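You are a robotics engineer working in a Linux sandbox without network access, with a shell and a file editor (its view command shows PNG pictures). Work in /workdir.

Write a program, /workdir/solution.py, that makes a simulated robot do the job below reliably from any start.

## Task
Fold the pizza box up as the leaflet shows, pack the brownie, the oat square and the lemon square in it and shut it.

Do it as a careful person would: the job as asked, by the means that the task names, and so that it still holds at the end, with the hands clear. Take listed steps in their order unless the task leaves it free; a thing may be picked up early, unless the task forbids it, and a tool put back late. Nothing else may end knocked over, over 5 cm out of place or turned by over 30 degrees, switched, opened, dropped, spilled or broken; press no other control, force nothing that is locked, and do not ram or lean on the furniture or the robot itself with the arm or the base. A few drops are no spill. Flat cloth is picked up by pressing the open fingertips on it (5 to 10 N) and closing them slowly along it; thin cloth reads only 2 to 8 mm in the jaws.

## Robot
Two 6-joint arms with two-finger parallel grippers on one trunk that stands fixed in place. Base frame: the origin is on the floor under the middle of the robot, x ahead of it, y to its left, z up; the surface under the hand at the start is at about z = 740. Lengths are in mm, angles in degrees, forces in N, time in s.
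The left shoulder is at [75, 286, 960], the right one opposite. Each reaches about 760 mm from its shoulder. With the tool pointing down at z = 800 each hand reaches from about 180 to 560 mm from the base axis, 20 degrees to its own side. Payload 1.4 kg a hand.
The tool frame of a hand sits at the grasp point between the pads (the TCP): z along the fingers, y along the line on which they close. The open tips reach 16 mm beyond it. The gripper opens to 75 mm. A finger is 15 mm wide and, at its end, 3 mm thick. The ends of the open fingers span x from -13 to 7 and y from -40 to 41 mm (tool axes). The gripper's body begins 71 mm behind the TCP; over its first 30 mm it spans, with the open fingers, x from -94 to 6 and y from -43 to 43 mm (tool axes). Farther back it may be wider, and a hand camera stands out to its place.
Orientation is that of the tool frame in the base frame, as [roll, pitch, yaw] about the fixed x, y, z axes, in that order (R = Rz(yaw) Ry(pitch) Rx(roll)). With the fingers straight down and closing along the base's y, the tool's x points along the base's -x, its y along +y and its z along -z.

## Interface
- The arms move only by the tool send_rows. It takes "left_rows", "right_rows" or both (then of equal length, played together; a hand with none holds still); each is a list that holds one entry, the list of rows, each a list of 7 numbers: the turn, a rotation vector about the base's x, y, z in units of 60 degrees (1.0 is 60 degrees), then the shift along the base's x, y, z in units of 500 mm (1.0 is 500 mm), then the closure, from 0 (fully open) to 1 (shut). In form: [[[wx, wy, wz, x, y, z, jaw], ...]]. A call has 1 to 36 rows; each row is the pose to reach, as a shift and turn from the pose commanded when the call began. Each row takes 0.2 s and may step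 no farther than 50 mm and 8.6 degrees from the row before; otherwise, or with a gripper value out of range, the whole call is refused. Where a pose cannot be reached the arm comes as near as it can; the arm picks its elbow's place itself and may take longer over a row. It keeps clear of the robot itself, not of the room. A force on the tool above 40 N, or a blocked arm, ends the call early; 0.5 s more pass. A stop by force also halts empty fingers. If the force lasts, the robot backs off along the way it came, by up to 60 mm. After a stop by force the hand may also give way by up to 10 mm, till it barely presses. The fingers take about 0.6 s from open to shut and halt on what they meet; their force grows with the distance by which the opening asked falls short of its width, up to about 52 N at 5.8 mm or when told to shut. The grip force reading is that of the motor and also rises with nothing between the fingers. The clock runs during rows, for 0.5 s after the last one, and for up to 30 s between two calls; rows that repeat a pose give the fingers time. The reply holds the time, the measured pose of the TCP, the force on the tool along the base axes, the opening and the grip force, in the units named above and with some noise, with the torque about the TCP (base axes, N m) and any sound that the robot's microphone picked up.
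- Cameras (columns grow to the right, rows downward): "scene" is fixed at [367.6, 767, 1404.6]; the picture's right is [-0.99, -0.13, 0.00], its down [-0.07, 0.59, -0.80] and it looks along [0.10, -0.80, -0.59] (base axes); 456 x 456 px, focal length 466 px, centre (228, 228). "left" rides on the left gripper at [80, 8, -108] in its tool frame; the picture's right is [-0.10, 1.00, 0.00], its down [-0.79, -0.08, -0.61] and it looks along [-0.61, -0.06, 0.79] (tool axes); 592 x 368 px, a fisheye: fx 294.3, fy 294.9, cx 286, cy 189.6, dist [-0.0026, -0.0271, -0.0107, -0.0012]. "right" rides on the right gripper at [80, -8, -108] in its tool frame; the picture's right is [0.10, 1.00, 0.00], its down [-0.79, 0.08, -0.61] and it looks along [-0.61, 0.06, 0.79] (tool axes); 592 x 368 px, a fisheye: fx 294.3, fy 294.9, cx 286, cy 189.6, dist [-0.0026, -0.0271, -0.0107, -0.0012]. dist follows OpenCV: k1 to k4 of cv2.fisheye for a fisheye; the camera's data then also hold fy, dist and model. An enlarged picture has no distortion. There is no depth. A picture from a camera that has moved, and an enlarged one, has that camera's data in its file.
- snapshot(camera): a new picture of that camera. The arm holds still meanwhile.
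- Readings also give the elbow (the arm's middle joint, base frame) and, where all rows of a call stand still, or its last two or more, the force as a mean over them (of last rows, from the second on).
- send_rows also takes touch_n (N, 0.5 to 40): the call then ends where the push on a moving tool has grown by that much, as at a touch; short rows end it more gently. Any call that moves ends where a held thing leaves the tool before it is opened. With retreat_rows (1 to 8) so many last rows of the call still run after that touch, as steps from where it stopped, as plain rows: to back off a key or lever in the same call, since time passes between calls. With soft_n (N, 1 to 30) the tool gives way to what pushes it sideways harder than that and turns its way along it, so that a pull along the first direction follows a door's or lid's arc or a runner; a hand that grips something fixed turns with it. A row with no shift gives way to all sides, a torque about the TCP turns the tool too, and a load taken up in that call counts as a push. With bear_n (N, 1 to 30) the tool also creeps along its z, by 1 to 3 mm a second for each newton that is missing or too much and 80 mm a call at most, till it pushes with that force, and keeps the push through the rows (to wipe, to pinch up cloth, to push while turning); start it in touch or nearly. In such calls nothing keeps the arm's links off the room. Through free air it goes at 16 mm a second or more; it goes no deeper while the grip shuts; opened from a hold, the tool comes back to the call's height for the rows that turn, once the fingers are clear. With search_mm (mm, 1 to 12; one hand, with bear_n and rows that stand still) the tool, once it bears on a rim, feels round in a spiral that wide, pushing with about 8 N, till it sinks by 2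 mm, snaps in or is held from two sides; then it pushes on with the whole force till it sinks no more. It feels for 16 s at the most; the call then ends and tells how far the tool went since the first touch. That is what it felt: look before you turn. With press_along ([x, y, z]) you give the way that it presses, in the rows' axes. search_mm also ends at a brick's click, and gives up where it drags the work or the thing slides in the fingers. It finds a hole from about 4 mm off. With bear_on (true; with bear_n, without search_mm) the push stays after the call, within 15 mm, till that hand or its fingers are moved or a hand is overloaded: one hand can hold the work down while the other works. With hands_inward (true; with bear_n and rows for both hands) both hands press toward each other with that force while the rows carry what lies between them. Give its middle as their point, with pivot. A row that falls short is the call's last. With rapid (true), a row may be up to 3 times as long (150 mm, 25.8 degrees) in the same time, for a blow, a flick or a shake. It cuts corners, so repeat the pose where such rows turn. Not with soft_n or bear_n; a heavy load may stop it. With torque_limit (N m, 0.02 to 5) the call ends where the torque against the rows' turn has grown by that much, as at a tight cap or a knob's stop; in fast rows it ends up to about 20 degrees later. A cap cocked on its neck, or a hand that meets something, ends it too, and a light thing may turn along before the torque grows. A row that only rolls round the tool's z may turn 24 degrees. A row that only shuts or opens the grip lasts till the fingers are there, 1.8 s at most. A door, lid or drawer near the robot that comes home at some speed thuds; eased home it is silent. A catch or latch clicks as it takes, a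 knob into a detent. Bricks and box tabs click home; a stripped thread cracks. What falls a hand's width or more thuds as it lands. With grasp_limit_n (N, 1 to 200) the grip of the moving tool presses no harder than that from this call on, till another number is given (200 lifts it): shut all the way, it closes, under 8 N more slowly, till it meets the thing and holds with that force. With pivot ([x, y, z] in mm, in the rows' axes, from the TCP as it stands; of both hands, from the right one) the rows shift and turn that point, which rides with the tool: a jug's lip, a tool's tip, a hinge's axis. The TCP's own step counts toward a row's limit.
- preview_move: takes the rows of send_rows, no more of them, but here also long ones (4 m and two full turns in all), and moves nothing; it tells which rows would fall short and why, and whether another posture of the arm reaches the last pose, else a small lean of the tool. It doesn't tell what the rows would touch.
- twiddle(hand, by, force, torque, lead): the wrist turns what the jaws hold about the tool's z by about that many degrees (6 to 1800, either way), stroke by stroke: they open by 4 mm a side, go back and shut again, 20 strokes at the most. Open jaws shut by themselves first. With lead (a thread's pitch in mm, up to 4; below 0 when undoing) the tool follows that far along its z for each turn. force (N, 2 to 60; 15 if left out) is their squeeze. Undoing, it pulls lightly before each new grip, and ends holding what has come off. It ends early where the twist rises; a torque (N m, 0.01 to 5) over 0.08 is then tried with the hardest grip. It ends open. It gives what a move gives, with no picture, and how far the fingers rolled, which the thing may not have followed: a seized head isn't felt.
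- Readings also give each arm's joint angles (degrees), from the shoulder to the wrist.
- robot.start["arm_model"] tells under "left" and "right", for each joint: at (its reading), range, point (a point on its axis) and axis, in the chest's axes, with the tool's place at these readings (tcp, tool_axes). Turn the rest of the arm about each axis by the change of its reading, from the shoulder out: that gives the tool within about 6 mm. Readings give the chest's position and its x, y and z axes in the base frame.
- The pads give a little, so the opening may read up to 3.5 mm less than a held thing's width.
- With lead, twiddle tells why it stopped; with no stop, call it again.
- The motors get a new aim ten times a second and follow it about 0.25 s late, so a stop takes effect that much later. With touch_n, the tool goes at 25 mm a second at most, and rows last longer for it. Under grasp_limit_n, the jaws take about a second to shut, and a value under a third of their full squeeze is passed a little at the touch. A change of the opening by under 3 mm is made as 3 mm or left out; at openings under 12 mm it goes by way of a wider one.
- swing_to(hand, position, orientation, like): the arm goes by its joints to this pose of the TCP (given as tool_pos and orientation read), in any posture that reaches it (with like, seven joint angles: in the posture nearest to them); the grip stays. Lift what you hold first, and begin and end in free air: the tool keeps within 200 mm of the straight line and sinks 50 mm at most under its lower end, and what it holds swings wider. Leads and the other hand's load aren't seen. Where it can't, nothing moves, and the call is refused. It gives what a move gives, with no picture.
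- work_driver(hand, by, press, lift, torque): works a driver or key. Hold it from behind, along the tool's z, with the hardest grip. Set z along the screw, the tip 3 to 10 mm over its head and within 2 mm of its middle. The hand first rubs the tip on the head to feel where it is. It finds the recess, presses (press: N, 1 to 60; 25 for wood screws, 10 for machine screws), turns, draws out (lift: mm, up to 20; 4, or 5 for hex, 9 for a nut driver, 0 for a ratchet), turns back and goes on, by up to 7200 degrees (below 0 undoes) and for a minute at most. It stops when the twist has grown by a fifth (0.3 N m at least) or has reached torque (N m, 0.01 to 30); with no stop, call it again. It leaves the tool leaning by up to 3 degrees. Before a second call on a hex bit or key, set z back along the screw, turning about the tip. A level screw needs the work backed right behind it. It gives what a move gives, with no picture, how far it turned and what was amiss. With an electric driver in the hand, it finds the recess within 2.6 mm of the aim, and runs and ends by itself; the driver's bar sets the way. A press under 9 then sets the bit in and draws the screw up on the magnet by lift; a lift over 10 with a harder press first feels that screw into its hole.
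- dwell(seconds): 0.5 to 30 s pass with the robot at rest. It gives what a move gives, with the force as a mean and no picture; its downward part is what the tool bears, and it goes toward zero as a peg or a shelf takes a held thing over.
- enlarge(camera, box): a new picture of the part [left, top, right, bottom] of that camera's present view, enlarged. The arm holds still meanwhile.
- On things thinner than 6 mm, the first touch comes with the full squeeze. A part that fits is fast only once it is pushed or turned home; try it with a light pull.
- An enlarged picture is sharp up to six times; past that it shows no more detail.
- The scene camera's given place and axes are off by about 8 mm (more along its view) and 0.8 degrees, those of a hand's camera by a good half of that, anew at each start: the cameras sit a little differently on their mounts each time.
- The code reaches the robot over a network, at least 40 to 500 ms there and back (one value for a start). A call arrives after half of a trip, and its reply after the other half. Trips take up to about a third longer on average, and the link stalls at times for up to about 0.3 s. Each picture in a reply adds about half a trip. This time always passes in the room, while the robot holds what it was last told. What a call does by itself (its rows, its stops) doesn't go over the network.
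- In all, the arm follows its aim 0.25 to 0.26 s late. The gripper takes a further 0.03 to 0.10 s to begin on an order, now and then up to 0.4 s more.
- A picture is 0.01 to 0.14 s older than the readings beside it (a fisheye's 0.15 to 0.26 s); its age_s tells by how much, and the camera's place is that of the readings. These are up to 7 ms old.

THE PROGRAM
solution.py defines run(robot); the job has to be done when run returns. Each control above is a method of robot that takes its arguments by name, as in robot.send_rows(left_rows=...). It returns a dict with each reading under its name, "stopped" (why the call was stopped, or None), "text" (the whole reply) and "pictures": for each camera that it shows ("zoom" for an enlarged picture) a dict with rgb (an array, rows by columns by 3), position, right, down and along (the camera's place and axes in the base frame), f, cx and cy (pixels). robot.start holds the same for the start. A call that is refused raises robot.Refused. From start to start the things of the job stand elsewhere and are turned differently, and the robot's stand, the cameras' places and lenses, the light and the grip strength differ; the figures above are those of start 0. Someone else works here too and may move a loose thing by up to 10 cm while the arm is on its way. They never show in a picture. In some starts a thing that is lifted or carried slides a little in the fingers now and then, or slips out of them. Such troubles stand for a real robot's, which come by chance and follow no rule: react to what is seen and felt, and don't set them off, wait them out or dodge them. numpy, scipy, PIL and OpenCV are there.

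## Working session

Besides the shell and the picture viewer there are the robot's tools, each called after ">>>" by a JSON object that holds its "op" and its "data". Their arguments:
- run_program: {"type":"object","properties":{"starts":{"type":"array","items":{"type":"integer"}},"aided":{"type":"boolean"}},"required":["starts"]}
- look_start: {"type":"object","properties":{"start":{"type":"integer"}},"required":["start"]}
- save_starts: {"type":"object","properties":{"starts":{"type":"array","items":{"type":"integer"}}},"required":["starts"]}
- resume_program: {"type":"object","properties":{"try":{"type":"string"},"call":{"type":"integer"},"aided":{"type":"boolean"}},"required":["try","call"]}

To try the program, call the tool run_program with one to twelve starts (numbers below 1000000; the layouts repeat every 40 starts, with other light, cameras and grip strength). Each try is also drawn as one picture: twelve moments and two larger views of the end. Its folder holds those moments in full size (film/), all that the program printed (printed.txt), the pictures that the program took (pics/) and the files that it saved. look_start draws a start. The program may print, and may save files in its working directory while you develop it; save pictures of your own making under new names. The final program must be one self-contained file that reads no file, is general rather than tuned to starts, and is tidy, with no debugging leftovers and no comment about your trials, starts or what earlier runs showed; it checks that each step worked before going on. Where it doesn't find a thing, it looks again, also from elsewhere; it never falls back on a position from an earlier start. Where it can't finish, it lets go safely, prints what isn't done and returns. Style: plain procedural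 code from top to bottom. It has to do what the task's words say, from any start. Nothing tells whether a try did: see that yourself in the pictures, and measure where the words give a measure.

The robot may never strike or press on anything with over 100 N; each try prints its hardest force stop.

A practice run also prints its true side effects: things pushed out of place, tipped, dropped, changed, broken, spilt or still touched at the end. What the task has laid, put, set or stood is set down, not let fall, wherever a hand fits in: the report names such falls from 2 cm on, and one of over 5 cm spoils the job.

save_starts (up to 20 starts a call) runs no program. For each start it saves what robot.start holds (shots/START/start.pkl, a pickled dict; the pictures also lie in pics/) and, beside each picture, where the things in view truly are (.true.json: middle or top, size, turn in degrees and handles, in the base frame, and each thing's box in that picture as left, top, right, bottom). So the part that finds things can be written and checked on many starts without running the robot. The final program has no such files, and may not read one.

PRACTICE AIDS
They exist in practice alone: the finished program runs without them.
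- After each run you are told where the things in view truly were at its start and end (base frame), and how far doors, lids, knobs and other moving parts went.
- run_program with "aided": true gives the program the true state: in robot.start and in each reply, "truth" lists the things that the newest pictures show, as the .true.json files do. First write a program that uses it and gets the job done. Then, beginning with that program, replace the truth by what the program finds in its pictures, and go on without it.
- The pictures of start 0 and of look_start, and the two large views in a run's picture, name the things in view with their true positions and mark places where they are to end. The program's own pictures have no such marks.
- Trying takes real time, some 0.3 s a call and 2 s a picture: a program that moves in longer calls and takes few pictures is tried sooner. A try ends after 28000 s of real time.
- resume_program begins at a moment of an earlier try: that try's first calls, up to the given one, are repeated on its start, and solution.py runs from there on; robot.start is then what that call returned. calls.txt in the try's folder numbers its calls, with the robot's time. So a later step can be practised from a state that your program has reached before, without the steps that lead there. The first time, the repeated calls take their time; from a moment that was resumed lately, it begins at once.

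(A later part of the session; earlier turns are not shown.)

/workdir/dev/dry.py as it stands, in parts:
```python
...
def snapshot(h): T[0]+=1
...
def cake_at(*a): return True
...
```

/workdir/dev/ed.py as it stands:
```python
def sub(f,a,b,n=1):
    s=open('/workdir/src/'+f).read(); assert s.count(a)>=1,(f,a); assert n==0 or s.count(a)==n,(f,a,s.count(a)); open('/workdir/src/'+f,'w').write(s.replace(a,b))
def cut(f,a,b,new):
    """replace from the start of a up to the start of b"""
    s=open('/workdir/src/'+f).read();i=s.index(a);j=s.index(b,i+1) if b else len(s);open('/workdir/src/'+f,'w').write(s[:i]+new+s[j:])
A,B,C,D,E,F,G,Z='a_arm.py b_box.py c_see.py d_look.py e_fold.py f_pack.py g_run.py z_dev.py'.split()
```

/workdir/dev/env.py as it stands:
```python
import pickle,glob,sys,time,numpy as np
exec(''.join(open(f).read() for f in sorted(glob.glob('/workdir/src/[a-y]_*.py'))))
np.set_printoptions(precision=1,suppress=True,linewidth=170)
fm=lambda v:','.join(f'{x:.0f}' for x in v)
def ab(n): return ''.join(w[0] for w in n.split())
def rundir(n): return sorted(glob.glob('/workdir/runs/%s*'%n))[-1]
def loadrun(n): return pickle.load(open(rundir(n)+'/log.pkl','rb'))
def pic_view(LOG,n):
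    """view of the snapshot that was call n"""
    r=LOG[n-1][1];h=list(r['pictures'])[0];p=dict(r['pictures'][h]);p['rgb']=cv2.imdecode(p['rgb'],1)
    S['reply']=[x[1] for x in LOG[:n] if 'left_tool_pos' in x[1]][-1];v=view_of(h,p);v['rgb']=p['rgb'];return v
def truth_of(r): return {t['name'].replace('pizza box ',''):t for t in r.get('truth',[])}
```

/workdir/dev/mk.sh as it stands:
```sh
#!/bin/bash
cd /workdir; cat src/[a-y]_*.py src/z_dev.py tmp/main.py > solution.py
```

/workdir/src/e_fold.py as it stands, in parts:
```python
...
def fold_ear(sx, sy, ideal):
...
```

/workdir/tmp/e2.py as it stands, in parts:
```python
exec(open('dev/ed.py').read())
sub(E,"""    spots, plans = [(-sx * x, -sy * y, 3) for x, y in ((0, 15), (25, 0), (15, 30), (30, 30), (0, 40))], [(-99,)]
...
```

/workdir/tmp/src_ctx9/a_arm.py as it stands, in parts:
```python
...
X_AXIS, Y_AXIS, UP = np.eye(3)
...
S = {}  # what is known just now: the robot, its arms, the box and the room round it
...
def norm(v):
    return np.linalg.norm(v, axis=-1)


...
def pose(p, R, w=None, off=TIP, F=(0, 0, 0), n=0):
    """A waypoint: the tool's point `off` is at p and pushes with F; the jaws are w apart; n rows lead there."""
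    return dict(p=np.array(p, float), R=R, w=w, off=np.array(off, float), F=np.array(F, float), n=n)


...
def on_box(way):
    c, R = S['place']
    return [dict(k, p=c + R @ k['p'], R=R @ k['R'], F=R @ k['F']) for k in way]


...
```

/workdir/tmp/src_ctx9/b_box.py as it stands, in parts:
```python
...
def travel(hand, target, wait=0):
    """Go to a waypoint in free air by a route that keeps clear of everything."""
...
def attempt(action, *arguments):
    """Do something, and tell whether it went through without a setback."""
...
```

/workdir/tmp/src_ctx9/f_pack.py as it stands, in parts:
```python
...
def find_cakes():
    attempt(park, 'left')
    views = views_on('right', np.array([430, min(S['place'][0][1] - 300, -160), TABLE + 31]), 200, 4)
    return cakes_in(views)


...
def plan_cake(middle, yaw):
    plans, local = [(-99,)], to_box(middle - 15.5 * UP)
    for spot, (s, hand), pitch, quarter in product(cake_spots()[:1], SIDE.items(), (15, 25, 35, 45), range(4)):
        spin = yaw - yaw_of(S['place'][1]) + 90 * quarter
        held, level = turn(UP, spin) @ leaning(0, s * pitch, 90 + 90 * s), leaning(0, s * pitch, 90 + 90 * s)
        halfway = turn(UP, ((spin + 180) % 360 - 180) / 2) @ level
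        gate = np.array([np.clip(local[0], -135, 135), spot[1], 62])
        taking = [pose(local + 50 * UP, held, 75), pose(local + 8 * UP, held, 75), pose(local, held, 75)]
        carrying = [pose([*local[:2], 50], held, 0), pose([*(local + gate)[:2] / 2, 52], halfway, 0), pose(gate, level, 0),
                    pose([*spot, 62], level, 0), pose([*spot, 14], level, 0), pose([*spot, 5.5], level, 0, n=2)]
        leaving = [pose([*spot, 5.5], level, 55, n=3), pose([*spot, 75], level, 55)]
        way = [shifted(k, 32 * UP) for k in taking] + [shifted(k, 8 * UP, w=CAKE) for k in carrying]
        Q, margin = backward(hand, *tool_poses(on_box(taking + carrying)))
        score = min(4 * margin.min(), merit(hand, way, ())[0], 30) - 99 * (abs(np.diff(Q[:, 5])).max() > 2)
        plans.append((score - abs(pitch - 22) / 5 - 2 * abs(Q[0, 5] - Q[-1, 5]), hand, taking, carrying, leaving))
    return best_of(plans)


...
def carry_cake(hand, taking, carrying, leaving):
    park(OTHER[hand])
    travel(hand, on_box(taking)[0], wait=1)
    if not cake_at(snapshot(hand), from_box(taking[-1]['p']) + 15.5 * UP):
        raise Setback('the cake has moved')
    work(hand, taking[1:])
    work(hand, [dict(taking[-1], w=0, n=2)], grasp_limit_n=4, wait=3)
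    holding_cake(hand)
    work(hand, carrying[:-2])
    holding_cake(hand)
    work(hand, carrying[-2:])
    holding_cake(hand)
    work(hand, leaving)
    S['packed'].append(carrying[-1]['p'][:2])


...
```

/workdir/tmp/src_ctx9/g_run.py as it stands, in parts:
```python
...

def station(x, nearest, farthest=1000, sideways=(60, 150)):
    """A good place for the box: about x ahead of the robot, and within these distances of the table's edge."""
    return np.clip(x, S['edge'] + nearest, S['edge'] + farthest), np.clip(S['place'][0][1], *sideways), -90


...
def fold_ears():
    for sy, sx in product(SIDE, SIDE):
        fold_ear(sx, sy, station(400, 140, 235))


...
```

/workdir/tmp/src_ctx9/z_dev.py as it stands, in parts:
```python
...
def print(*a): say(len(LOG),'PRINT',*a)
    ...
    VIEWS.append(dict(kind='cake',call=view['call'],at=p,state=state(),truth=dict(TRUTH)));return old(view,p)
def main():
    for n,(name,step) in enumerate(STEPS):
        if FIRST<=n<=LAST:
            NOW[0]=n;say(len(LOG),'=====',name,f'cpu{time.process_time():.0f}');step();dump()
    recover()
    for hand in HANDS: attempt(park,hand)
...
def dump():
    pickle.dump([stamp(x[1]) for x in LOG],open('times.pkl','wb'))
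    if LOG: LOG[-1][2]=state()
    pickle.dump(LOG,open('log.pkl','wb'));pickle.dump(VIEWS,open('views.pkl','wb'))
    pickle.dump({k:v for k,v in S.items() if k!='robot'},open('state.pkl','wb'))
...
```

```bash
cd /workdir && cat > tmp/t_moved.py <<'E'
import pickle,glob,numpy as np,sys
for d in sorted(glob.glob('runs/0[56][0-9]_start*')):
    if d[5:8]<'058': continue
    try: L=pickle.load(open(d+'/log.pkl','rb'))
    except Exception as e: continue
    last={};o=[];tp=None
    for i,(n,r,st) in enumerate(L):
        if 'left_tool_pos' in r: tp=np.array([r['left_tool_pos'],r['right_tool_pos']])
        for t in r.get('truth',[]):
            if 'now' in t or 'centre' not in t: continue
            c=np.array(t['centre']);k=t['name']
            if k in last and np.linalg.norm(c-last[k][0])>20 and tp is not None:
                dist=np.linalg.norm(tp-c,axis=1).min();low=min(tp[:,2].min(),last[k][1][:,2].min())
                if low>800 or k!='pizza box' and dist>30: o.append(f"{i+1}:{k} {np.linalg.norm(c-last[k][0]):.0f} d{dist:.0f} z{low:.0f} t{r.get('time',0):.0f}")
            if tp is not None: last[k]=(c,tp)
    print(d[5:],len(L),o)
E
python3 tmp/t_moved.py; grep -h -i -E "someone|moved|slip|slid" runs/0[56]*/printed.txt | sort | uniq -c | head; awk -v a=455 -v b=470 '{n=($1=="!!")?$2:$1} n>=a&&n<=b' runs/059_start6/out.txt | cut -c1-150
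```

```text
058_start0 323 ['100:seal ring 92 d338 z988 t220', '136:seal ring 92 d291 z988 t300', '136:seal ring 92 d341 z989 t300', '143:seal ring 92 d291 z988 t323', '143:seal ring 92 d340 z988 t323', '179:seal ring 92 d289 z988 t401', '179:seal ring 92 d337 z989 t401', '184:seal ring 92 d289 z938 t419']
058_start27 538 ['187:seal ring 92 d280 z990 t453', '187:seal ring 92 d341 z990 t453', '188:seal ring 184 d240 z825 t458', '194:seal ring 92 d281 z924 t468', '195:seal ring 92 d240 z924 t0', '195:seal ring 92 d281 z924 t0', '196:seal ring 92 d241 z828 t472', '204:seal ring 92 d289 z921 t486', '205:seal ring 92 d245 z921 t0', '205:seal ring 92 d289 z921 t0', '206:seal ring 92 d245 z827 t490', '216:seal ring 92 d288 z924 t512', '217:seal ring 92 d245 z924 t0', '217:seal ring 92 d288 z924 t0', '218:seal ring 92 d245 z924 t518', '218:seal ring 92 d288 z989 t518', '218:seal ring 92 d351 z989 t518', '226:seal ring 184 d244 z989 t534', '226:seal ring 92 d290 z989 t534', '226:seal ring 92 d354 z989 t534', '227:seal ring 184 d244 z826 t538', '237:seal ring 92 d289 z927 t559', '238:seal ring 92 d246 z927 t0', '238:seal ring 92 d289 z927 t0', '239:seal ring 92 d246 z927 t568', '239:seal ring 92 d289 z992 t568', '259:seal ring 92 d251 z992 t617', '259:seal ring 92 d300 z992 t617', '259:seal ring 92 d365 z992 t617', '260:seal ring 184 d251 z829 t623', '289:pizza box 65 d119 z805 t694', '325:seal ring 92 d299 z925 t783', '326:seal ring 92 d252 z925 t0', '500:seal ring 92 d306 z992 t1203', '501:seal ring 92 d255 z970 t1206', '501:seal ring 92 d306 z970 t1206', '502:seal ring 92 d255 z970 t0', '502:seal ring 92 d306 z970 t0', '503:seal ring 92 d255 z970 t1211', '503:seal ring 92 d306 z974 t1211', '504:seal ring 92 d255 z974 t0', '504:seal ring 92 d306 z974 t0', '505:seal ring 92 d255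 z949 t1214', '505:seal ring 92 d306 z949 t1214', '506:seal ring 92 d255 z949 t0', '506:seal ring 92 d306 z949 t0', '507:seal ring 92 d255 z949 t1219', '507:seal ring 92 d306 z964 t1219', '508:seal ring 92 d255 z964 t0', '508:seal ring 92 d306 z964 t0', '511:seal ring 92 d255 z824 t1228', '518:seal ring 92 d306 z825 t1243', '519:seal ring 92 d255 z825 t0', '519:seal ring 92 d306 z825 t0', '520:seal ring 92 d255 z776 t1244', '520:seal ring 92 d306 z776 t1244', '521:seal ring 92 d255 z776 t1248', '521:seal ring 92 d306 z776 t1248', '525:seal ring 92 d255 z776 t1260', '525:seal ring 92 d306 z824 t1260', '526:seal ring 92 d255 z824 t0', '526:seal ring 92 d306 z824 t0', '527:seal ring 92 d255 z774 t1261', '527:seal ring 92 d306 z774 t1261', '528:seal ring 92 d255 z773 t1265', '528:seal ring 92 d306 z773 t1265', '538:seal ring 92 d255 z773 t1287', '538:seal ring 92 d306 z993 t1287']
058_start34 214 ['22:seal ring 92 d374 z993 t43', '24:seal ring 184 d268 z927 t0', '29:seal ring 92 d312 z919 t59', '30:seal ring 92 d268 z919 t0', '41:seal ring 92 d312 z899 t80', '44:seal ring 92 d268 z988 t0', '44:seal ring 92 d312 z988 t0', '45:seal ring 92 d269 z988 t103', '45:seal ring 92 d312 z994 t103', '45:seal ring 92 d374 z994 t103', '69:seal ring 184 d261 z902 t154', '202:seal ring 92 d289 z991 t507', '213:seal ring 92 d257 z911 t533', '213:seal ring 92 d290 z911 t533', '214:seal ring 92 d257 z911 t0', '214:seal ring 92 d290 z911 t0']
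058_start9 75 ['22:seal ring 92 d308 z991 t44', '23:seal ring 92 d258 z900 t48']
059_start0 329 ['19:seal ring 92 d292 z910 t40', '20:seal ring 92 d218 z910 t0', '20:seal ring 92 d292 z910 t0', '25:seal ring 92 d296 z910 t51', '46:seal ring 92 d341 z988 t89', '47:seal ring 92 d296 z988 t0', '94:seal ring 92 d342 z992 t216', '156:seal ring 92 d285 z992 t376', '156:seal ring 92 d319 z993 t376', '156:seal ring 92 d374 z993 t376', '181:seal ring 184 d280 z992 t441', '181:seal ring 92 d307 z992 t441', '181:seal ring 92 d356 z992 t441', '206:seal ring 184 d281 z992 t499', '206:seal ring 92 d309 z993 t499', '206:seal ring 92 d360 z993 t499', '207:seal ring 184 d281 z818 t503', '231:seal ring 92 d309 z990 t564', '236:pizza box 61 d115 z814 t578', '239:seal ring 92 d278 z990 t593', '239:seal ring 92 d306 z990 t593', '267:seal ring 92 d321 z990 t674', '267:seal ring 92 d353 z994 t674', '267:seal ring 92 d404 z994 t674', '280:pizza box 48 d98 z835 t702', '297:pizza box 72 d259 z840 t746', '297:seal ring 184 d280 z960 t746', '327:pizza box 41 d111 z836 t814']
059_start13 236 ['45:seal ring 92 d345 z987 t84', '190:seal ring 92 d242 z922 t447', '204:seal ring 92 d283 z995 t479', '204:seal ring 92 d342 z995 t479', '212:seal ring 184 d279 z994 t496', '212:seal ring 92 d338 z994 t496']
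059_start24 560 ['24:seal ring 92 d266 z992 t46', '25:seal ring 92 d235 z855 t49', '27:seal ring 92 d266 z908 t52', '28:seal ring 92 d236 z908 t0', '28:seal ring 92 d266 z908 t0', '31:seal ring 92 d236 z840 t58', '33:seal ring 92 d266 z886 t62', '34:seal ring 92 d236 z886 t0', '34:seal ring 92 d266 z886 t0', '37:seal ring 92 d236 z886 t72', '37:seal ring 92 d267 z893 t72', '38:seal ring 92 d236 z893 t0', '38:seal ring 92 d267 z893 t0', '39:seal ring 92 d236 z882 t75', '45:seal ring 92 d267 z986 t87', '45:seal ring 92 d322 z986 t87', '46:seal ring 184 d237 z986 t0', '46:seal ring 92 d267 z986 t0', '47:seal ring 92 d237 z986 t109', '47:seal ring 92 d267 z994 t109', '178:seal ring 92 d236 z993 t446', '178:seal ring 92 d270 z993 t446', '178:seal ring 92 d326 z993 t446', '189:seal ring 184 d235 z935 t471', '191:seal ring 92 d268 z991 t480', '252:seal ring 92 d238 z991 t638', '252:seal ring 92 d275 z992 t638', '263:seal ring 92 d239 z950 t666', '265:seal ring 92 d277 z993 t676', '265:seal ring 92 d336 z993 t676', '278:seal ring 184 d239 z992 t708', '278:seal ring 92 d277 z992 t708', '278:seal ring 92 d336 z992 t708', '283:pizza box 61 d131 z815 t722', '284:seal ring 184 d239 z929 t726', '284:seal ring 92 d276 z929 t726', '285:seal ring 92 d239 z929 t0', '285:seal ring 92 d276 z929 t0', '286:seal ring 92 d239 z929 t736', '286:seal ring 92 d276 z993 t736', '286:seal ring 92 d336 z993 t736', '336:seal ring 184 d233 z953 t858', '336:seal ring 92 d260 z953 t858', '337:seal ring 92 d233 z953 t0', '337:seal ring 92 d260 z953 t0', '338:seal ring 92 d234 z953 t867', '338:seal ring 92 d260 z994 t867']
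059_start27 334 ['34:seal ring 92 d294 z852 t0', '36:seal ring 92 d248 z876 t0', '175:seal ring 92 d296 z989 t441', '175:seal ring 92 d360 z989 t441', '176:seal ring 184 d250 z824 t445', '189:seal ring 92 d298 z989 t479', '189:seal ring 92 d362 z989 t479', '197:seal ring 184 d258 z989 t496', '197:seal ring 92 d308 z990 t496', '208:seal ring 92 d252 z941 t520', '210:seal ring 92 d304 z986 t528', '259:seal ring 92 d264 z986 t648', '259:seal ring 92 d318 z989 t648', '284:seal ring 92 d267 z989 t715', '284:seal ring 92 d321 z990 t715', '289:pizza box 65 d120 z805 t729', '302:pizza box 57 d131 z849 t766']
059_start34 225 ['24:seal ring 92 d375 z992 t46', '26:seal ring 184 d269 z903 t0', '45:seal ring 92 d313 z986 t87', '46:seal ring 92 d270 z986 t0', '46:seal ring 92 d313 z986 t0', '47:seal ring 92 d270 z986 t104', '47:seal ring 92 d313 z991 t104', '47:seal ring 92 d375 z991 t104', '64:seal ring 184 d264 z901 t141', '140:seal ring 92 d311 z991 t350', '140:seal ring 92 d374 z991 t350', '163:seal ring 184 d262 z947 t402', '165:seal ring 92 d303 z991 t411', '165:seal ring 92 d363 z991 t411']
059_start39 274 ['26:seal ring 92 d271 z908 t0', '27:seal ring 92 d241 z877 t54', '30:seal ring 92 d272 z868 t0', '32:seal ring 92 d241 z854 t0', '41:seal ring 92 d272 z883 t80', '42:seal ring 92 d242 z883 t0', '42:seal ring 92 d272 z883 t0', '43:seal ring 92 d242 z859 t82', '43:seal ring 92 d272 z859 t82', '44:seal ring 92 d242 z859 t0', '44:seal ring 92 d272 z859 t0', '45:seal ring 92 d242 z859 t88', '45:seal ring 92 d272 z988 t88', '45:seal ring 92 d326 z988 t88', '46:seal ring 184 d242 z988 t0', '68:seal ring 92 d281 z990 t152', '69:seal ring 92 d242 z891 t155', '69:seal ring 92 d281 z891 t155', '70:seal ring 92 d242 z891 t0', '70:seal ring 92 d281 z891 t0', '71:seal ring 92 d242 z891 t158',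 '75:seal ring 92 d281 z904 t166', '76:seal ring 92 d242 z904 t0', '76:seal ring 92 d281 z904 t0', '77:seal ring 92 d242 z891 t169', '77:seal ring 92 d281 z891 t169', '78:seal ring 92 d242 z891 t0', '78:seal ring 92 d281 z891 t0', '79:seal ring 92 d242 z886 t172', '79:seal ring 92 d281 z886 t172', '80:seal ring 92 d242 z886 t0', '80:seal ring 92 d281 z886 t0', '81:seal ring 92 d242 z871 t175', '85:seal ring 92 d280 z883 t186', '86:seal ring 92 d242 z883 t0', '86:seal ring 92 d280 z883 t0', '87:seal ring 92 d242 z881 t189', '87:seal ring 92 d280 z881 t189', '88:seal ring 92 d242 z881 t0', '88:seal ring 92 d280 z881 t0', '89:seal ring 92 d242 z881 t193', '89:seal ring 92 d280 z989 t193', '89:seal ring 92 d340 z989 t193', '90:seal ring 184 d242 z989 t0', '90:seal ring 92 d280 z989 t0', '91:seal ring 92 d242 z989 t219', '91:seal ring 92 d280 z991 t219', '100:seal ring 92 d219 z892 t239', '175:seal ring 92 d326 z993 t436', '207:seal ring 92 d275 z993 t514', '207:seal ring 92 d330 z994 t514']
059_start6 820 ['45:seal ring 92 d270 z990 t85', '45:seal ring 92 d328 z990 t85', '139:seal ring 184 d233 z987 t356', '139:seal ring 92 d263 z987 t356', '140:seal ring 92 d234 z839 t362', '164:seal ring 92 d260 z988 t416', '220:seal ring 92 d249 z988 t557', '220:seal ring 92 d295 z988 t557', '244:seal ring 92 d250 z958 t0', '245:seal ring 92 d297 z988 t623', '245:seal ring 92 d362 z988 t623', '250:pizza box 61 d121 z811 t637', '435:seal ring 92 d304 z968 t0', '439:seal ring 92 d255 z939 t0', '439:seal ring 92 d304 z939 t0', '440:seal ring 92 d255 z939 t1102', '440:seal ring 92 d304 z962 t1102', '454:seal ring 92 d256 z822 t0', '460:seal ring 92 d305 z819 t1154', '461:seal ring 92 d256 z819 t0', '464:brownie 300 d33 z773 t1163', '464:oat square 61 d150 z773 t1163', '464:lemon square 56 d134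 z773 t1163', '465:brownie 48 d32 z779 t1164', '476:seal ring 92 d264 z990 t1195', '476:seal ring 92 d319 z990 t1195', '480:brownie 66 d186 z780 t1205', '480:oat square 106 d62 z780 t1205', '480:lemon square 113 d82 z780 t1205', '491:seal ring 184 d266 z989 t1238', '491:seal ring 92 d321 z989 t1238', '508:pizza box 24 d206 z892 t1266', '508:oat square 22 d173 z892 t1266', '508:lemon square 24 d218 z892 t1266', '512:pizza box 53 d166 z856 t1272', '512:oat square 54 d130 z856 t1272', '512:lemon square 54 d179 z856 t1272', '514:pizza box 30 d163 z825 t1276', '514:oat square 30 d124 z825 t1276', '514:lemon square 29 d182 z825 t1276', '523:seal ring 92 d285 z988 t1302', '523:seal ring 92 d347 z988 t1302', '527:oat square 146 d103 z791 t1312', '527:lemon square 148 d94 z791 t1312', '531:seal ring 92 d286 z988 t1323', '550:pizza box 26 d172 z879 t1354', '550:oat square 25 d141 z879 t1354', '550:lemon square 27 d180 z879 t1354', '553:pizza box 45 d157 z841 t1359', '553:oat square 44 d120 z841 t1359', '553:lemon square 46 d172 z841 t1359', '563:seal ring 92 d327 z988 t1385', '567:oat square 142 d123 z784 t1395', '567:lemon square 140 d92 z784 t1395', '571:seal ring 92 d269 z987 t1406', '571:seal ring 92 d325 z987 t1406', '584:pizza box 22 d225 z870 t1427', '584:oat square 29 d194 z870 t1427', '584:lemon square 21 d235 z870 t1427', '597:oat square 23 d138 z811 t1450', '601:seal ring 92 d270 z987 t1462', '603:seal ring 92 d326 z989 t1469', '607:oat square 151 d126 z784 t1479', '607:lemon square 139 d92 z784 t1479', '611:seal ring 92 d268 z989 t1490', '611:seal ring 92 d324 z989 t1490', '631:pizza box 23 d172 z868 t1523', '631:oat square 23 d141 z868 t1523', '631:lemon square 23 d179 z868 t1523', '643:seal ring 92 d267 z986 t1552', '643:seal ring 92 d322 z986 t1552', '647:oat square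 147 d126 z784 t1561', '647:lemon square 129 d90 z784 t1561', '651:seal ring 92 d270 z986 t1572', '651:seal ring 92 d327 z986 t1572', '672:pizza box 38 d148 z858 t1607', '672:oat square 38 d114 z858 t1607', '672:lemon square 39 d149 z858 t1607', '673:pizza box 49 d160 z842 t1608', '673:oat square 49 d119 z842 t1608', '673:lemon square 49 d166 z842 t1608', '681:seal ring 92 d270 z985 t1628', '683:seal ring 92 d326 z988 t1635', '687:oat square 140 d125 z783 t1645', '687:lemon square 138 d88 z783 t1645', '691:seal ring 92 d271 z988 t1656', '691:seal ring 92 d327 z988 t1656', '707:pizza box 21 d216 z892 t1682', '707:lemon square 21 d219 z892 t1682', '708:pizza box 20 d216 z890 t1683', '708:oat square 21 d175 z890 t1683', '708:lemon square 21 d219 z890 t1683', '710:pizza box 26 d202 z890 t1686', '710:oat square 28 d166 z890 t1686', '710:lemon square 25 d204 z890 t1686', '721:seal ring 92 d270 z987 t1711', '723:seal ring 92 d326 z989 t1718', '727:oat square 140 d125 z784 t1728', '727:lemon square 138 d88 z784 t1728', '731:seal ring 92 d270 z989 t1739', '731:seal ring 92 d326 z989 t1739', '758:pizza box 21 d162 z843 t1782', '758:lemon square 21 d163 z843 t1782', '775:seal ring 92 d269 z883 t1810', '780:seal ring 92 d325 z988 t1830', '784:oat square 105 d128 z785 t1840', '784:lemon square 102 d88 z785 t1840', '788:seal ring 92 d262 z988 t1849', '788:seal ring 92 d315 z988 t1849', '819:seal ring 92 d260 z988 t1901']
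059_start9 376 ['24:seal ring 92 d309 z991 t45', '24:seal ring 92 d376 z991 t45', '25:seal ring 184 d260 z895 t49', '45:seal ring 92 d309 z983 t85', '46:seal ring 92 d259 z983 t0', '46:seal ring 92 d309 z983 t0', '47:seal ring 92 d259 z983 t107', '47:seal ring 92 d309 z993 t107', '56:seal ring 92 d262 z899 t126', '150:seal ring 92 d281 z903 t370', '150:seal ring 92 d337 z993 t370', '152:seal ring 184 d246 z809 t0', '184:seal ring 92 d281 z992 t444', '184:seal ring 92 d336 z992 t444', '209:seal ring 184 d246 z992 t509', '209:seal ring 92 d279 z992 t509', '209:seal ring 92 d335 z992 t509', '210:seal ring 184 d246 z820 t514', '234:seal ring 92 d281 z992 t576', '234:seal ring 92 d338 z992 t576', '239:pizza box 62 d115 z822 t590', '261:seal ring 184 d253 z928 t654', '261:seal ring 92 d295 z928 t654', '262:seal ring 92 d253 z928 t0', '289:pizza box 36 d132 z836 t724', '308:pizza box 40 d137 z833 t773', '353:pizza box 54 d109 z834 t885', '375:pizza box 52 d278 z839 t945']
060_start1 282 ['46:seal ring 92 d290 z990 t0', '47:seal ring 92 d257 z990 t104', '47:seal ring 92 d290 z992 t104', '64:seal ring 92 d245 z900 t140', '184:carbon cartridge 30 d197 z814 t473', '189:seal ring 92 d266 z992 t484', '198:seal ring 92 d277 z992 t507', '262:seal ring 92 d344 z992 t675', '270:seal ring 92 d277 z992 t693', '270:seal ring 92 d321 z992 t693', '270:seal ring 92 d383 z992 t693']
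060_start10 243 ['27:seal ring 92 d279 z905 t0', '28:seal ring 92 d242 z905 t62', '28:seal ring 92 d279 z926 t62', '29:seal ring 92 d242 z926 t0', '29:seal ring 92 d279 z926 t0', '30:seal ring 92 d242 z862 t65', '30:seal ring 92 d279 z862 t65', '31:seal ring 92 d242 z862 t0', '31:seal ring 92 d279 z862 t0', '32:seal ring 92 d242 z862 t69', '34:seal ring 92 d279 z869 t72', '35:seal ring 92 d242 z869 t0', '35:seal ring 92 d279 z869 t0', '36:seal ring 92 d242 z842 t76', '43:seal ring 92 d279 z896 t0', '58:seal ring 92 d247 z896 t0', '211:seal ring 92 d305 z990 t570', '211:seal ring 92 d370 z990 t570', '219:seal ring 184 d252 z989 t587', '219:seal ring 92 d295 z989 t587', '219:seal ring 92 d357 z989 t587', '230:seal ring 184 d253 z938 t615']
060_start15 196 ['24:seal ring 92 d275 z992 t46', '24:seal ring 92 d331 z992 t46', '25:seal ring 184 d242 z861 t49', '27:seal ring 92 d275 z866 t51', '28:seal ring 92 d242 z866 t0', '28:seal ring 92 d275 z866 t0', '29:seal ring 92 d242 z866 t56', '29:seal ring 92 d275 z874 t56', '30:seal ring 92 d242 z874 t0', '33:seal ring 92 d275 z908 t63', '34:seal ring 92 d243 z908 t0', '34:seal ring 92 d275 z908 t0', '35:seal ring 92 d243 z875 t66', '35:seal ring 92 d275 z875 t66', '36:seal ring 92 d243 z875 t0', '36:seal ring 92 d275 z875 t0', '37:seal ring 92 d243 z875 t70', '39:seal ring 92 d275 z885 t72', '40:seal ring 92 d243 z885 t0', '40:seal ring 92 d275 z885 t0', '43:seal ring 92 d243 z856 t82', '45:seal ring 92 d276 z988 t87', '45:seal ring 92 d331 z988 t87', '46:seal ring 184 d243 z988 t0', '46:seal ring 92 d276 z988 t0', '46:seal ring 92 d331 z988 t0', '47:seal ring 184 d244 z988 t104', '47:seal ring 92 d276 z989 t104', '47:seal ring 92 d331 z989 t104', '56:seal ring 184 d242 z901 t125', '136:seal ring 92 d263 z988 t343', '136:seal ring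 92 d313 z988 t343', '147:seal ring 184 d241 z931 t372']
060_start20 217 ['24:seal ring 92 d306 z991 t48', '25:seal ring 92 d264 z872 t51', '39:seal ring 92 d306 z875 t74', '40:seal ring 92 d264 z875 t0', '40:seal ring 92 d306 z875 t0', '41:seal ring 92 d264 z866 t77', '45:seal ring 92 d306 z991 t85', '45:seal ring 92 d366 z991 t85', '46:seal ring 184 d264 z991 t0', '46:seal ring 92 d306 z991 t0', '47:seal ring 92 d264 z991 t113', '47:seal ring 92 d306 z992 t113', '148:seal ring 92 d258 z990 t372', '148:seal ring 92 d285 z990 t372', '159:seal ring 92 d256 z921 t397', '161:seal ring 92 d283 z991 t405', '169:seal ring 92 d266 z991 t422', '169:seal ring 92 d306 z991 t422', '169:seal ring 92 d365 z991 t422', '182:seal ring 184 d267 z832 t458']
060_start24 205 ['24:seal ring 92 d266 z992 t48', '25:seal ring 92 d235 z897 t52', '31:seal ring 92 d266 z880 t64', '32:seal ring 92 d235 z880 t0', '32:seal ring 92 d266 z880 t0', '33:seal ring 92 d235 z870 t67', '33:seal ring 92 d266 z870 t67', '34:seal ring 92 d235 z870 t0', '34:seal ring 92 d266 z870 t0', '35:seal ring 92 d235 z843 t72', '37:seal ring 92 d265 z925 t80', '38:seal ring 92 d235 z866 t82', '38:seal ring 92 d265 z866 t82', '39:seal ring 92 d235 z866 t0', '44:seal ring 92 d265 z897 t91', '45:seal ring 92 d235 z897 t0', '45:seal ring 92 d265 z897 t0', '46:seal ring 92 d235 z897 t96', '46:seal ring 92 d265 z988 t96', '47:seal ring 92 d235 z988 t0', '47:seal ring 92 d265 z988 t0', '48:seal ring 92 d235 z988 t118', '48:seal ring 92 d265 z994 t118', '145:seal ring 92 d246 z992 t379', '145:seal ring 92 d285 z992 t379', '156:seal ring 92 d242 z946 t408']
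060_start3 251 ['24:seal ring 92 d336 z992 t62', '29:seal ring 92 d278 z862 t74', '45:seal ring 92 d335 z987 t110', '46:seal ring 92 d278 z987 t0', '46:seal ring 92 d335 z987 t0', '47:seal ring 92 d278 z987 t129', '47:seal ring 92 d335 z992 t129', '155:seal ring 92 d273 z991 t476', '155:seal ring 92 d329 z991 t476', '168:seal ring 92 d275 z991 t514', '168:seal ring 92 d330 z994 t514', '176:seal ring 92 d274 z992 t534', '176:seal ring 92 d331 z992 t534', '189:seal ring 92 d275 z992 t572', '189:seal ring 92 d331 z993 t572', '197:seal ring 92 d275 z992 t592', '197:seal ring 92 d332 z992 t592', '210:seal ring 92 d276 z992 t630', '210:seal ring 92 d332 z993 t630', '218:seal ring 92 d275 z992 t649', '218:seal ring 92 d332 z992 t649', '231:seal ring 92 d275 z992 t687', '231:seal ring 92 d331 z993 t687', '239:seal ring 92 d274 z991 t707', '239:seal ring 92 d332 z991 t707']
060_start31 255 ['24:seal ring 92 d293 z992 t52', '24:seal ring 92 d355 z992 t52', '25:seal ring 184 d250 z879 t56', '26:seal ring 92 d293 z879 t0', '27:seal ring 92 d250 z879 t58', '45:seal ring 92 d292 z988 t91', '45:seal ring 92 d354 z988 t91', '46:seal ring 184 d248 z988 t0', '46:seal ring 92 d292 z988 t0', '46:seal ring 92 d354 z988 t0', '47:seal ring 184 d248 z988 t112', '47:seal ring 92 d292 z990 t112', '47:seal ring 92 d354 z990 t112', '167:seal ring 184 d268 z990 t438', '167:seal ring 92 d323 z990 t438', '181:seal ring 92 d268 z989 t471', '189:seal ring 92 d318 z988 t488', '199:seal ring 92 d263 z832 t511', '214:seal ring 92 d324 z989 t548', '222:seal ring 92 d273 z989 t566', '222:seal ring 92 d329 z989 t566', '235:seal ring 92 d268 z989 t602', '235:seal ring 92 d324 z990 t602', '243:seal ring 92 d385 z990 t620', '245:seal ring 184 d265 z828 t0']
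060_start36 194 ['24:seal ring 92 d272 z992 t55', '24:seal ring 92 d328 z992 t55', '25:seal ring 184 d240 z902 t58', '25:seal ring 92 d272 z902 t58', '26:seal ring 92 d240 z902 t0', '26:seal ring 92 d272 z902 t0', '27:seal ring 92 d240 z872 t61', '27:seal ring 92 d272 z872 t61', '28:seal ring 92 d240 z872 t0', '28:seal ring 92 d272 z872 t0', '29:seal ring 92 d240 z872 t65', '29:seal ring 92 d272 z898 t65', '30:seal ring 92 d240 z898 t0', '30:seal ring 92 d272 z898 t0', '31:seal ring 92 d240 z880 t68', '31:seal ring 92 d272 z880 t68', '32:seal ring 92 d240 z880 t0', '32:seal ring 92 d272 z880 t0', '33:seal ring 92 d240 z859 t70', '35:seal ring 92 d272 z909 t73', '36:seal ring 92 d240 z909 t0', '36:seal ring 92 d272 z909 t0', '37:seal ring 92 d240 z866 t76', '37:seal ring 92 d272 z866 t76', '38:seal ring 92 d240 z866 t0', '38:seal ring 92 d272 z866 t0', '39:seal ring 92 d240 z866 t82', '43:seal ring 92 d272 z871 t87', '44:seal ring 92 d240 z871 t0', '44:seal ring 92 d272 z871 t0', '45:seal ring 92 d240 z871 t91', '45:seal ring 92 d272 z990 t91', '45:seal ring 92 d327 z990 t91', '46:seal ring 184 d240 z990 t0', '46:seal ring 92 d272 z990 t0', '46:seal ring 92 d327 z990 t0', '47:seal ring 184 d240 z990 t114', '47:seal ring 92 d272 z991 t114', '47:seal ring 92 d327 z991 t114', '64:seal ring 184 d270 z913 t150']
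060_start38 279 ['24:seal ring 92 d297 z992 t43', '24:seal ring 92 d359 z992 t43', '25:seal ring 184 d253 z880 t47', '45:seal ring 92 d297 z987 t78', '45:seal ring 92 d359 z987 t78', '46:seal ring 184 d254 z987 t0', '46:seal ring 92 d297 z987 t0', '47:seal ring 92 d253 z987 t102', '47:seal ring 92 d297 z989 t102', '47:seal ring 92 d359 z989 t102', '64:seal ring 184 d249 z896 t138', '192:seal ring 92 d261 z988 t476', '192:seal ring 92 d312 z988 t476', '193:seal ring 184 d236 z835 t481', '194:seal ring 92 d261 z835 t0', '195:seal ring 92 d236 z768 t483', '203:seal ring 92 d259 z905 t502', '204:seal ring 92 d234 z905 t0', '204:seal ring 92 d259 z905 t0', '205:seal ring 92 d234 z905 t514', '205:seal ring 92 d259 z988 t514', '205:seal ring 92 d311 z988 t514', '213:seal ring 184 d243 z988 t535', '213:seal ring 92 d281 z991 t535', '213:seal ring 92 d339 z991 t535', '214:seal ring 184 d243 z832 t540', '238:seal ring 92 d280 z989 t602', '238:seal ring 92 d339 z989 t602', '246:seal ring 184 d245 z989 t622', '246:seal ring 92 d283 z990 t622', '246:seal ring 92 d341 z990 t622', '247:seal ring 184 d245 z834 t627', '259:seal ring 92 d280 z990 t666', '259:seal ring 92 d339 z990 t666', '267:seal ring 184 d241 z990 t686', '267:seal ring 92 d275 z990 t686', '267:seal ring 92 d332 z990 t686', '268:seal ring 184 d240 z832 t691']
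455   . r 257,57,16 e-0,0,2 F-3,3,-7 w74.9 | 362,169,-89 
456   . r 257,57,16 e-1,2,2 F-2,2,-5 w39.8 | 362,169,-89 
457   . r -36,32,62 e1,-1,-3 F0,-0,-0 w39.8 | 362,169,-89 
458   . r -36,32,6 e3,-3,-0 F-1,0,-2 w39.8 | 362,169,-89 
459   . r -36,32,75 e-1,-1,-1 F2,-0,3 w54.9 | 364,170,-89 
459 => plan_cake 46.0
459 planned right score 28 n1 cpu1 t1150 362,168,-90
462   . r 324,117,16 e1,-2,1 F-1,2,-5 w74.6 | 364,170,-89 
463   . r 324,117,16 e-1,-1,1 F-1,1,-4 w43.4 | 364,170,-89 
464   . r 36,32,62 e5,-1,-1 F-1,-0,-0 w38.5 | 360,232,-86 bw32
465   . r 36,32,6 e3,-1,7 F-2,1,-5 w38.5 | 360,233,-86 
466   . r 36,32,75 e1,0,-2 F2,-1,4 w54.6 | 360,233,-86 
```

```bash
cd /workdir; cat > tmp/t1.py <<'E'
exec(open('/workdir/dev/env.py').read())
L=loadrun('059_start6')
for n in (445,446,447,448,449,450,456,457,458,459,461,462,463,464,465,466):
    r=L[n-1][1];T=truth_of(r)
    o=f'{n} {L[n-1][0][:4]} w{r.get("right_gripper_width",0)} f{r.get("right_gripper_force",0)} '+(fm(r['right_tool_pos']) if 'right_tool_pos' in r else '')
    for k in('brownie','oat square','lemon square'):
        if k in T and (k=='brownie' or n<460): t=T[k];o+=f" |{k[0]} {fm(t['centre'])} y{t['yaw']:.0f} t{t.get('tilt',0):.0f} {fm(t['foot_top_z'])}"
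    print(o)
print(T['brownie'])
E
python3 tmp/t1.py | cut -c1-330
```

```text
445 send w74.9 f0.0 250,-334,991 |b 481,-153,761 y46 t0 752,771 |o 420,-86,761 y36 t0 752,771 |l 359,-20,761 y45 t0 752,771
446 snap w0 f0  |b 481,-153,761 y46 t0 752,771 |o 420,-86,761 y36 t0 752,771 |l 359,-20,761 y45 t0 752,771
447 send w74.9 f0.1 250,-334,991 |b 481,-153,761 y46 t0 752,771 |o 420,-86,761 y36 t0 752,771 |l 359,-20,761 y45 t0 752,771
448 send w74.9 f0.1 250,-334,991 |b 481,-153,761 y46 t0 752,771 |o 420,-86,761 y36 t0 752,771 |l 359,-20,761 y45 t0 752,771
449 send w74.9 f0.2 250,-334,991 |b 481,-153,761 y46 t0 752,771 |o 420,-86,761 y36 t0 752,771 |l 335,174,805 y90 t1 795,815
450 send w74.9 f0.1 250,-334,991 |b 481,-153,761 y46 t0 752,771 |o 420,-86,761 y36 t0 752,771 |l 334,175,752 y90 t0 743,762
456 send w39.8 f4.8 412,-83,776 |b 481,-153,761 y46 t0 752,771 |o 422,-89,761 y36 t0 752,771 |l 333,175,752 y91 t0 743,762
457 send w39.8 f4.4 384,209,831 |b 481,-153,761 y46 t0 752,771 |o 393,205,806 y90 t1 796,816 |l 333,175,752 y91 t0 743,762
458 send w39.8 f4.9 382,210,777 |b 481,-153,761 y46 t0 752,771 |o 392,203,753 y90 t0 743,762 |l 333,175,752 y91 t0 743,762
459 send w54.9 f0.1 388,208,846 |b 481,-153,761 y46 t0 752,771 |o 393,204,752 y90 t0 743,762 |l 333,174,752 y91 t0 743,762
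461 snap w0 f0  |b 481,-153,761 y46 t0 752,771
462 send w74.6 f0.0 475,-154,773 |b 481,-152,761 y46 t0 752,771
463 send w43.4 f3.1 476,-153,773 |b 483,-154,761 y46 t0 752,771
464 send w38.5 f5.8 386,135,828 |b 394,130,797 y90 t2 787,808
465 send w38.5 f6.2 385,138,779 |b 394,131,749 y90 t0 740,759
466 send w54.6 f0.1 390,136,841 |b 394,131,749 y90 t0 740,759
{'name': 'brownie', 'centre': [394.0, 131.0, 749.0], 'size': [48.0, 48.0, 19.0], 'yaw': 90.0, 'tilt': 0, 'foot_top_z': [740.0, 759.0]}
```

```bash
cd /workdir && cat > tmp/t2.py <<'E'
exec(open('/workdir/dev/env.py').read())
ims=[]
for run in ('058_start27','059_start6'):
    L=loadrun(run);V=pickle.load(open(rundir(run)+'/views.pkl','rb'))
    print([(v['kind'],v.get('calls') or v['call']) for v in V if 'cake' in v['kind']])
    c=[v for v in V if v['kind']=='cakes'];k=[v for v in V if v['kind']=='cake']
    calls=c[0]['calls'][:3]+[k[0]['call'],k[-1]['call'],c[-1]['calls'][0]]
    ims+=[cv2.imdecode(list(L[n-1][1]['pictures'].values())[0]['rgb'],1) for n in calls]
cv2.imwrite('tmp/a.png',np.vstack([np.hstack(ims[i:i+3]) for i in range(0,12,3)])[...,::-1])
E
python3 tmp/t2.py
```

```text
[('cakes', [502, 504, 506, 508]), ('cake', 512), ('cake', 519), ('cake', 526), ('cakes', [533, 535])]
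[('cakes', [435, 437, 439, 441]), ('cake', 446), ('cake', 454), ('cake', 461), ('cakes', [468, 470])]
```

View /workdir/tmp/a.png

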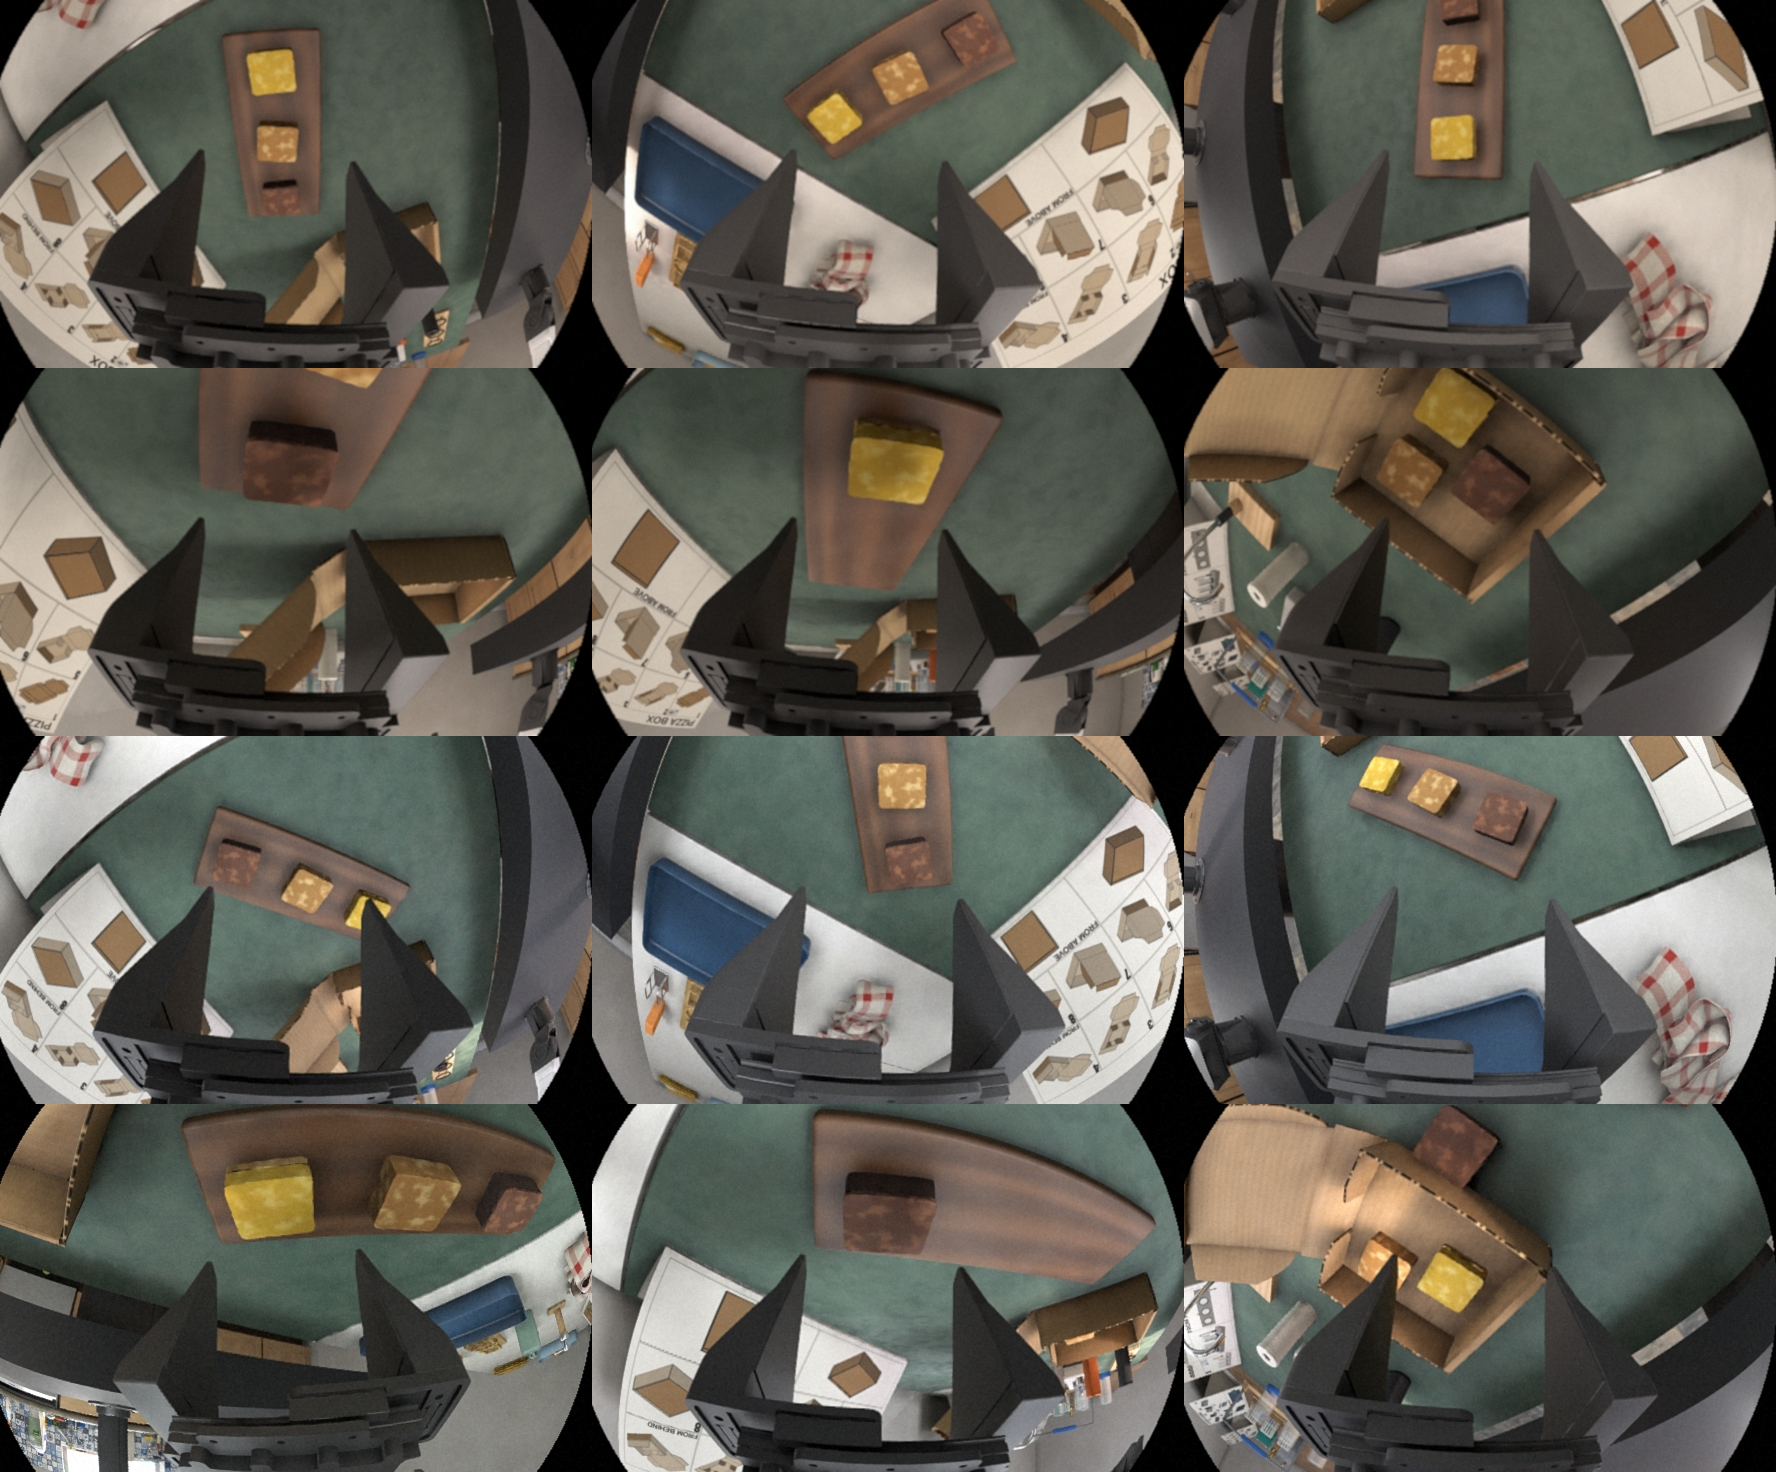

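```bash
cd /workdir && cat > tmp/e3.py <<'E'
exec(open('dev/ed.py').read())
sub(G,'''def station(x, nearest, farthest=1000, sideways=(60, 150)):''','''def station(x, nearest, farthest=1000, sideways=(60, 150), yaw=-90):''')
sub(G,'''np.clip(S['place'][0][1], *sideways), -90''','''np.clip(S['place'][0][1], *sideways), yaw''')
sub(G,'''fold_ear(sx, sy, station(400, 140, 235))''','''fold_ear(sx, sy, station(400, 140, 240, (70, 130), -99))''')
sub(F,'''        gate = np.array([np.clip(local[0], -135, 135), spot[1], 62])
        taking = [pose(local + 50 * UP, held, 75), pose(local + 8 * UP, held, 75), pose(local, held, 75)]
        carrying = [pose([*local[:2], 50], held, 0), pose([*(local + gate)[:2] / 2, 52], halfway, 0), pose(gate, level, 0),
                    pose([*spot, 62], level, 0), pose([*spot, 14], level, 0), pose([*spot, 5.5], level, 0, n=2)]
''','''        gate = np.array([np.clip(local[0], -125, 125), spot[1], 75])
        taking = [pose(local + 50 * UP, held, 75), pose(local + 8 * UP, held, 70), pose(local, held, 70)]
        low = 53 if abs(local[0]) > 170 else 75
        carrying = [pose([*local[:2], low], held, 0), pose([*(local + gate)[:2] / 2, low], halfway, 0), pose(gate, level, 0),
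                    pose([*spot, 73], level, 0), pose([*spot, 16], level, 0), pose([*spot, 5.5], level, 0, n=3)]
''')
sub(F,"grasp_limit_n=4, wait=3)","grasp_limit_n=4, wait=6)")
sub(Z,"""def main():
""","""EARLY=False
def early_cakes():
    S['packed']=[]
    for c in find_cakes():
        p=plan_cake(*c)
        if p[0]>0: attempt(lambda:(travel(p[1],on_box(p[2])[0],wait=1),cake_at(snapshot(p[1]),c[0])))
def main():
""")
sub(Z,"step();dump()","step();dump()\n            if n==0 and EARLY: early_cakes()")
E
python3 tmp/e3.py; echo "LAST=7;TMAX=1500;EARLY=True" > tmp/main.py; dev/mk.sh; python3 dev/dry.py 1 36 | cut -c1-700; cat dev/sum.py
```

```text
[1] 383,165,-89 e225 |1 |2 drag>400,130,-99 |3 drag>400,130,-90 |4 drag>255,130,-90 |5 drag>365,130,-90 |6 ?pack_cakes.carry_cake:r room-6 apart473 ?pack_cakes.carry_cake:r room-6 apart483 ?pack_cakes.carry_cake:r room-6 apart498 ?pack_cakes.carry_cake:r room-6 apart498 ?pack_cakes.carry_cake:r room-6 apart530 ?pack_cakes.carry_cake:r room-6 apart531 |7 t920 cpu32
[36] 371,230,-98 e175 |1 |2 drag>400,160,-99 drag>400,220,-99 ear(1, 1):l12/n26 |3 drag>400,150,-90 |4 drag>255,165,-90 |5 drag>365,150,-90 |6 ?pack_cakes.carry_cake:r room-6 apart432 ?pack_cakes.carry_cake:r room-6 apart437 ?pack_cakes.carry_cake:r room-6 apart489 ?pack_cakes.carry_cake:r room-6 apart489 ?pack_cakes.carry_cake:r room-6 apart521 ?pack_cakes.carry_cake:r room-6 apart522 |7 t948 cpu35
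#!/usr/bin/env python3
# compact summary of runs: sum.py RUN [starts...]
import sys,glob,re
for d in sorted(glob.glob('/workdir/runs/%s_*'%sys.argv[1])):
    if sys.argv[2:] and d.split('start')[1] not in sys.argv[2:]: continue
    o=['['+d.split('start')[1]+']']
    for l in open(d+'/out.txt'):
        w=l.split()
        if len(w)<2 or w[1]=='.': continue
        if w[1]=='=====': o.append('\n |'+w[0])
        elif w[1]=='survey': o.append(l[l.index('gauge'):].strip())
        elif w[1]=='=>': o.append(w[2][5:]+':'+''.join(x[0] if x[0]!='-' else 'm' for x in w[3:]))
        elif w[1]=='planned': o[-1]+='' ;o.append(w[2][0]+('' if float(w[4])>10 else w[4]))
        elif w[1]=='drag': o.append(f'D({w[2]}>{w[4]})')
        elif w[1]=='look': o.append(w[0]+('BAD' if 'BAD' in l else '')+'{'+' '.join(l.split('|')[0].split()[(4 if 'BAD' in l else 3):]).replace('q0.','q')+'}')
        elif w[1]=='glance':
            if w[3]!='ok': o.append(w[0]+'MOVED')
        elif w[1]=='PRINT': o.append(w[0]+'!'+' '.join(w[2:14]))
        elif w[0]=='!!': 
            if 'stopped' not in l: o.append(' '.join(w[1:9]))
        elif w[1]=='end': o.append(l.strip()[:120])
        elif 'Error' in l or 'Unfinished' in l: o.append(l.strip()[:150])
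    print(' '.join(o))
```

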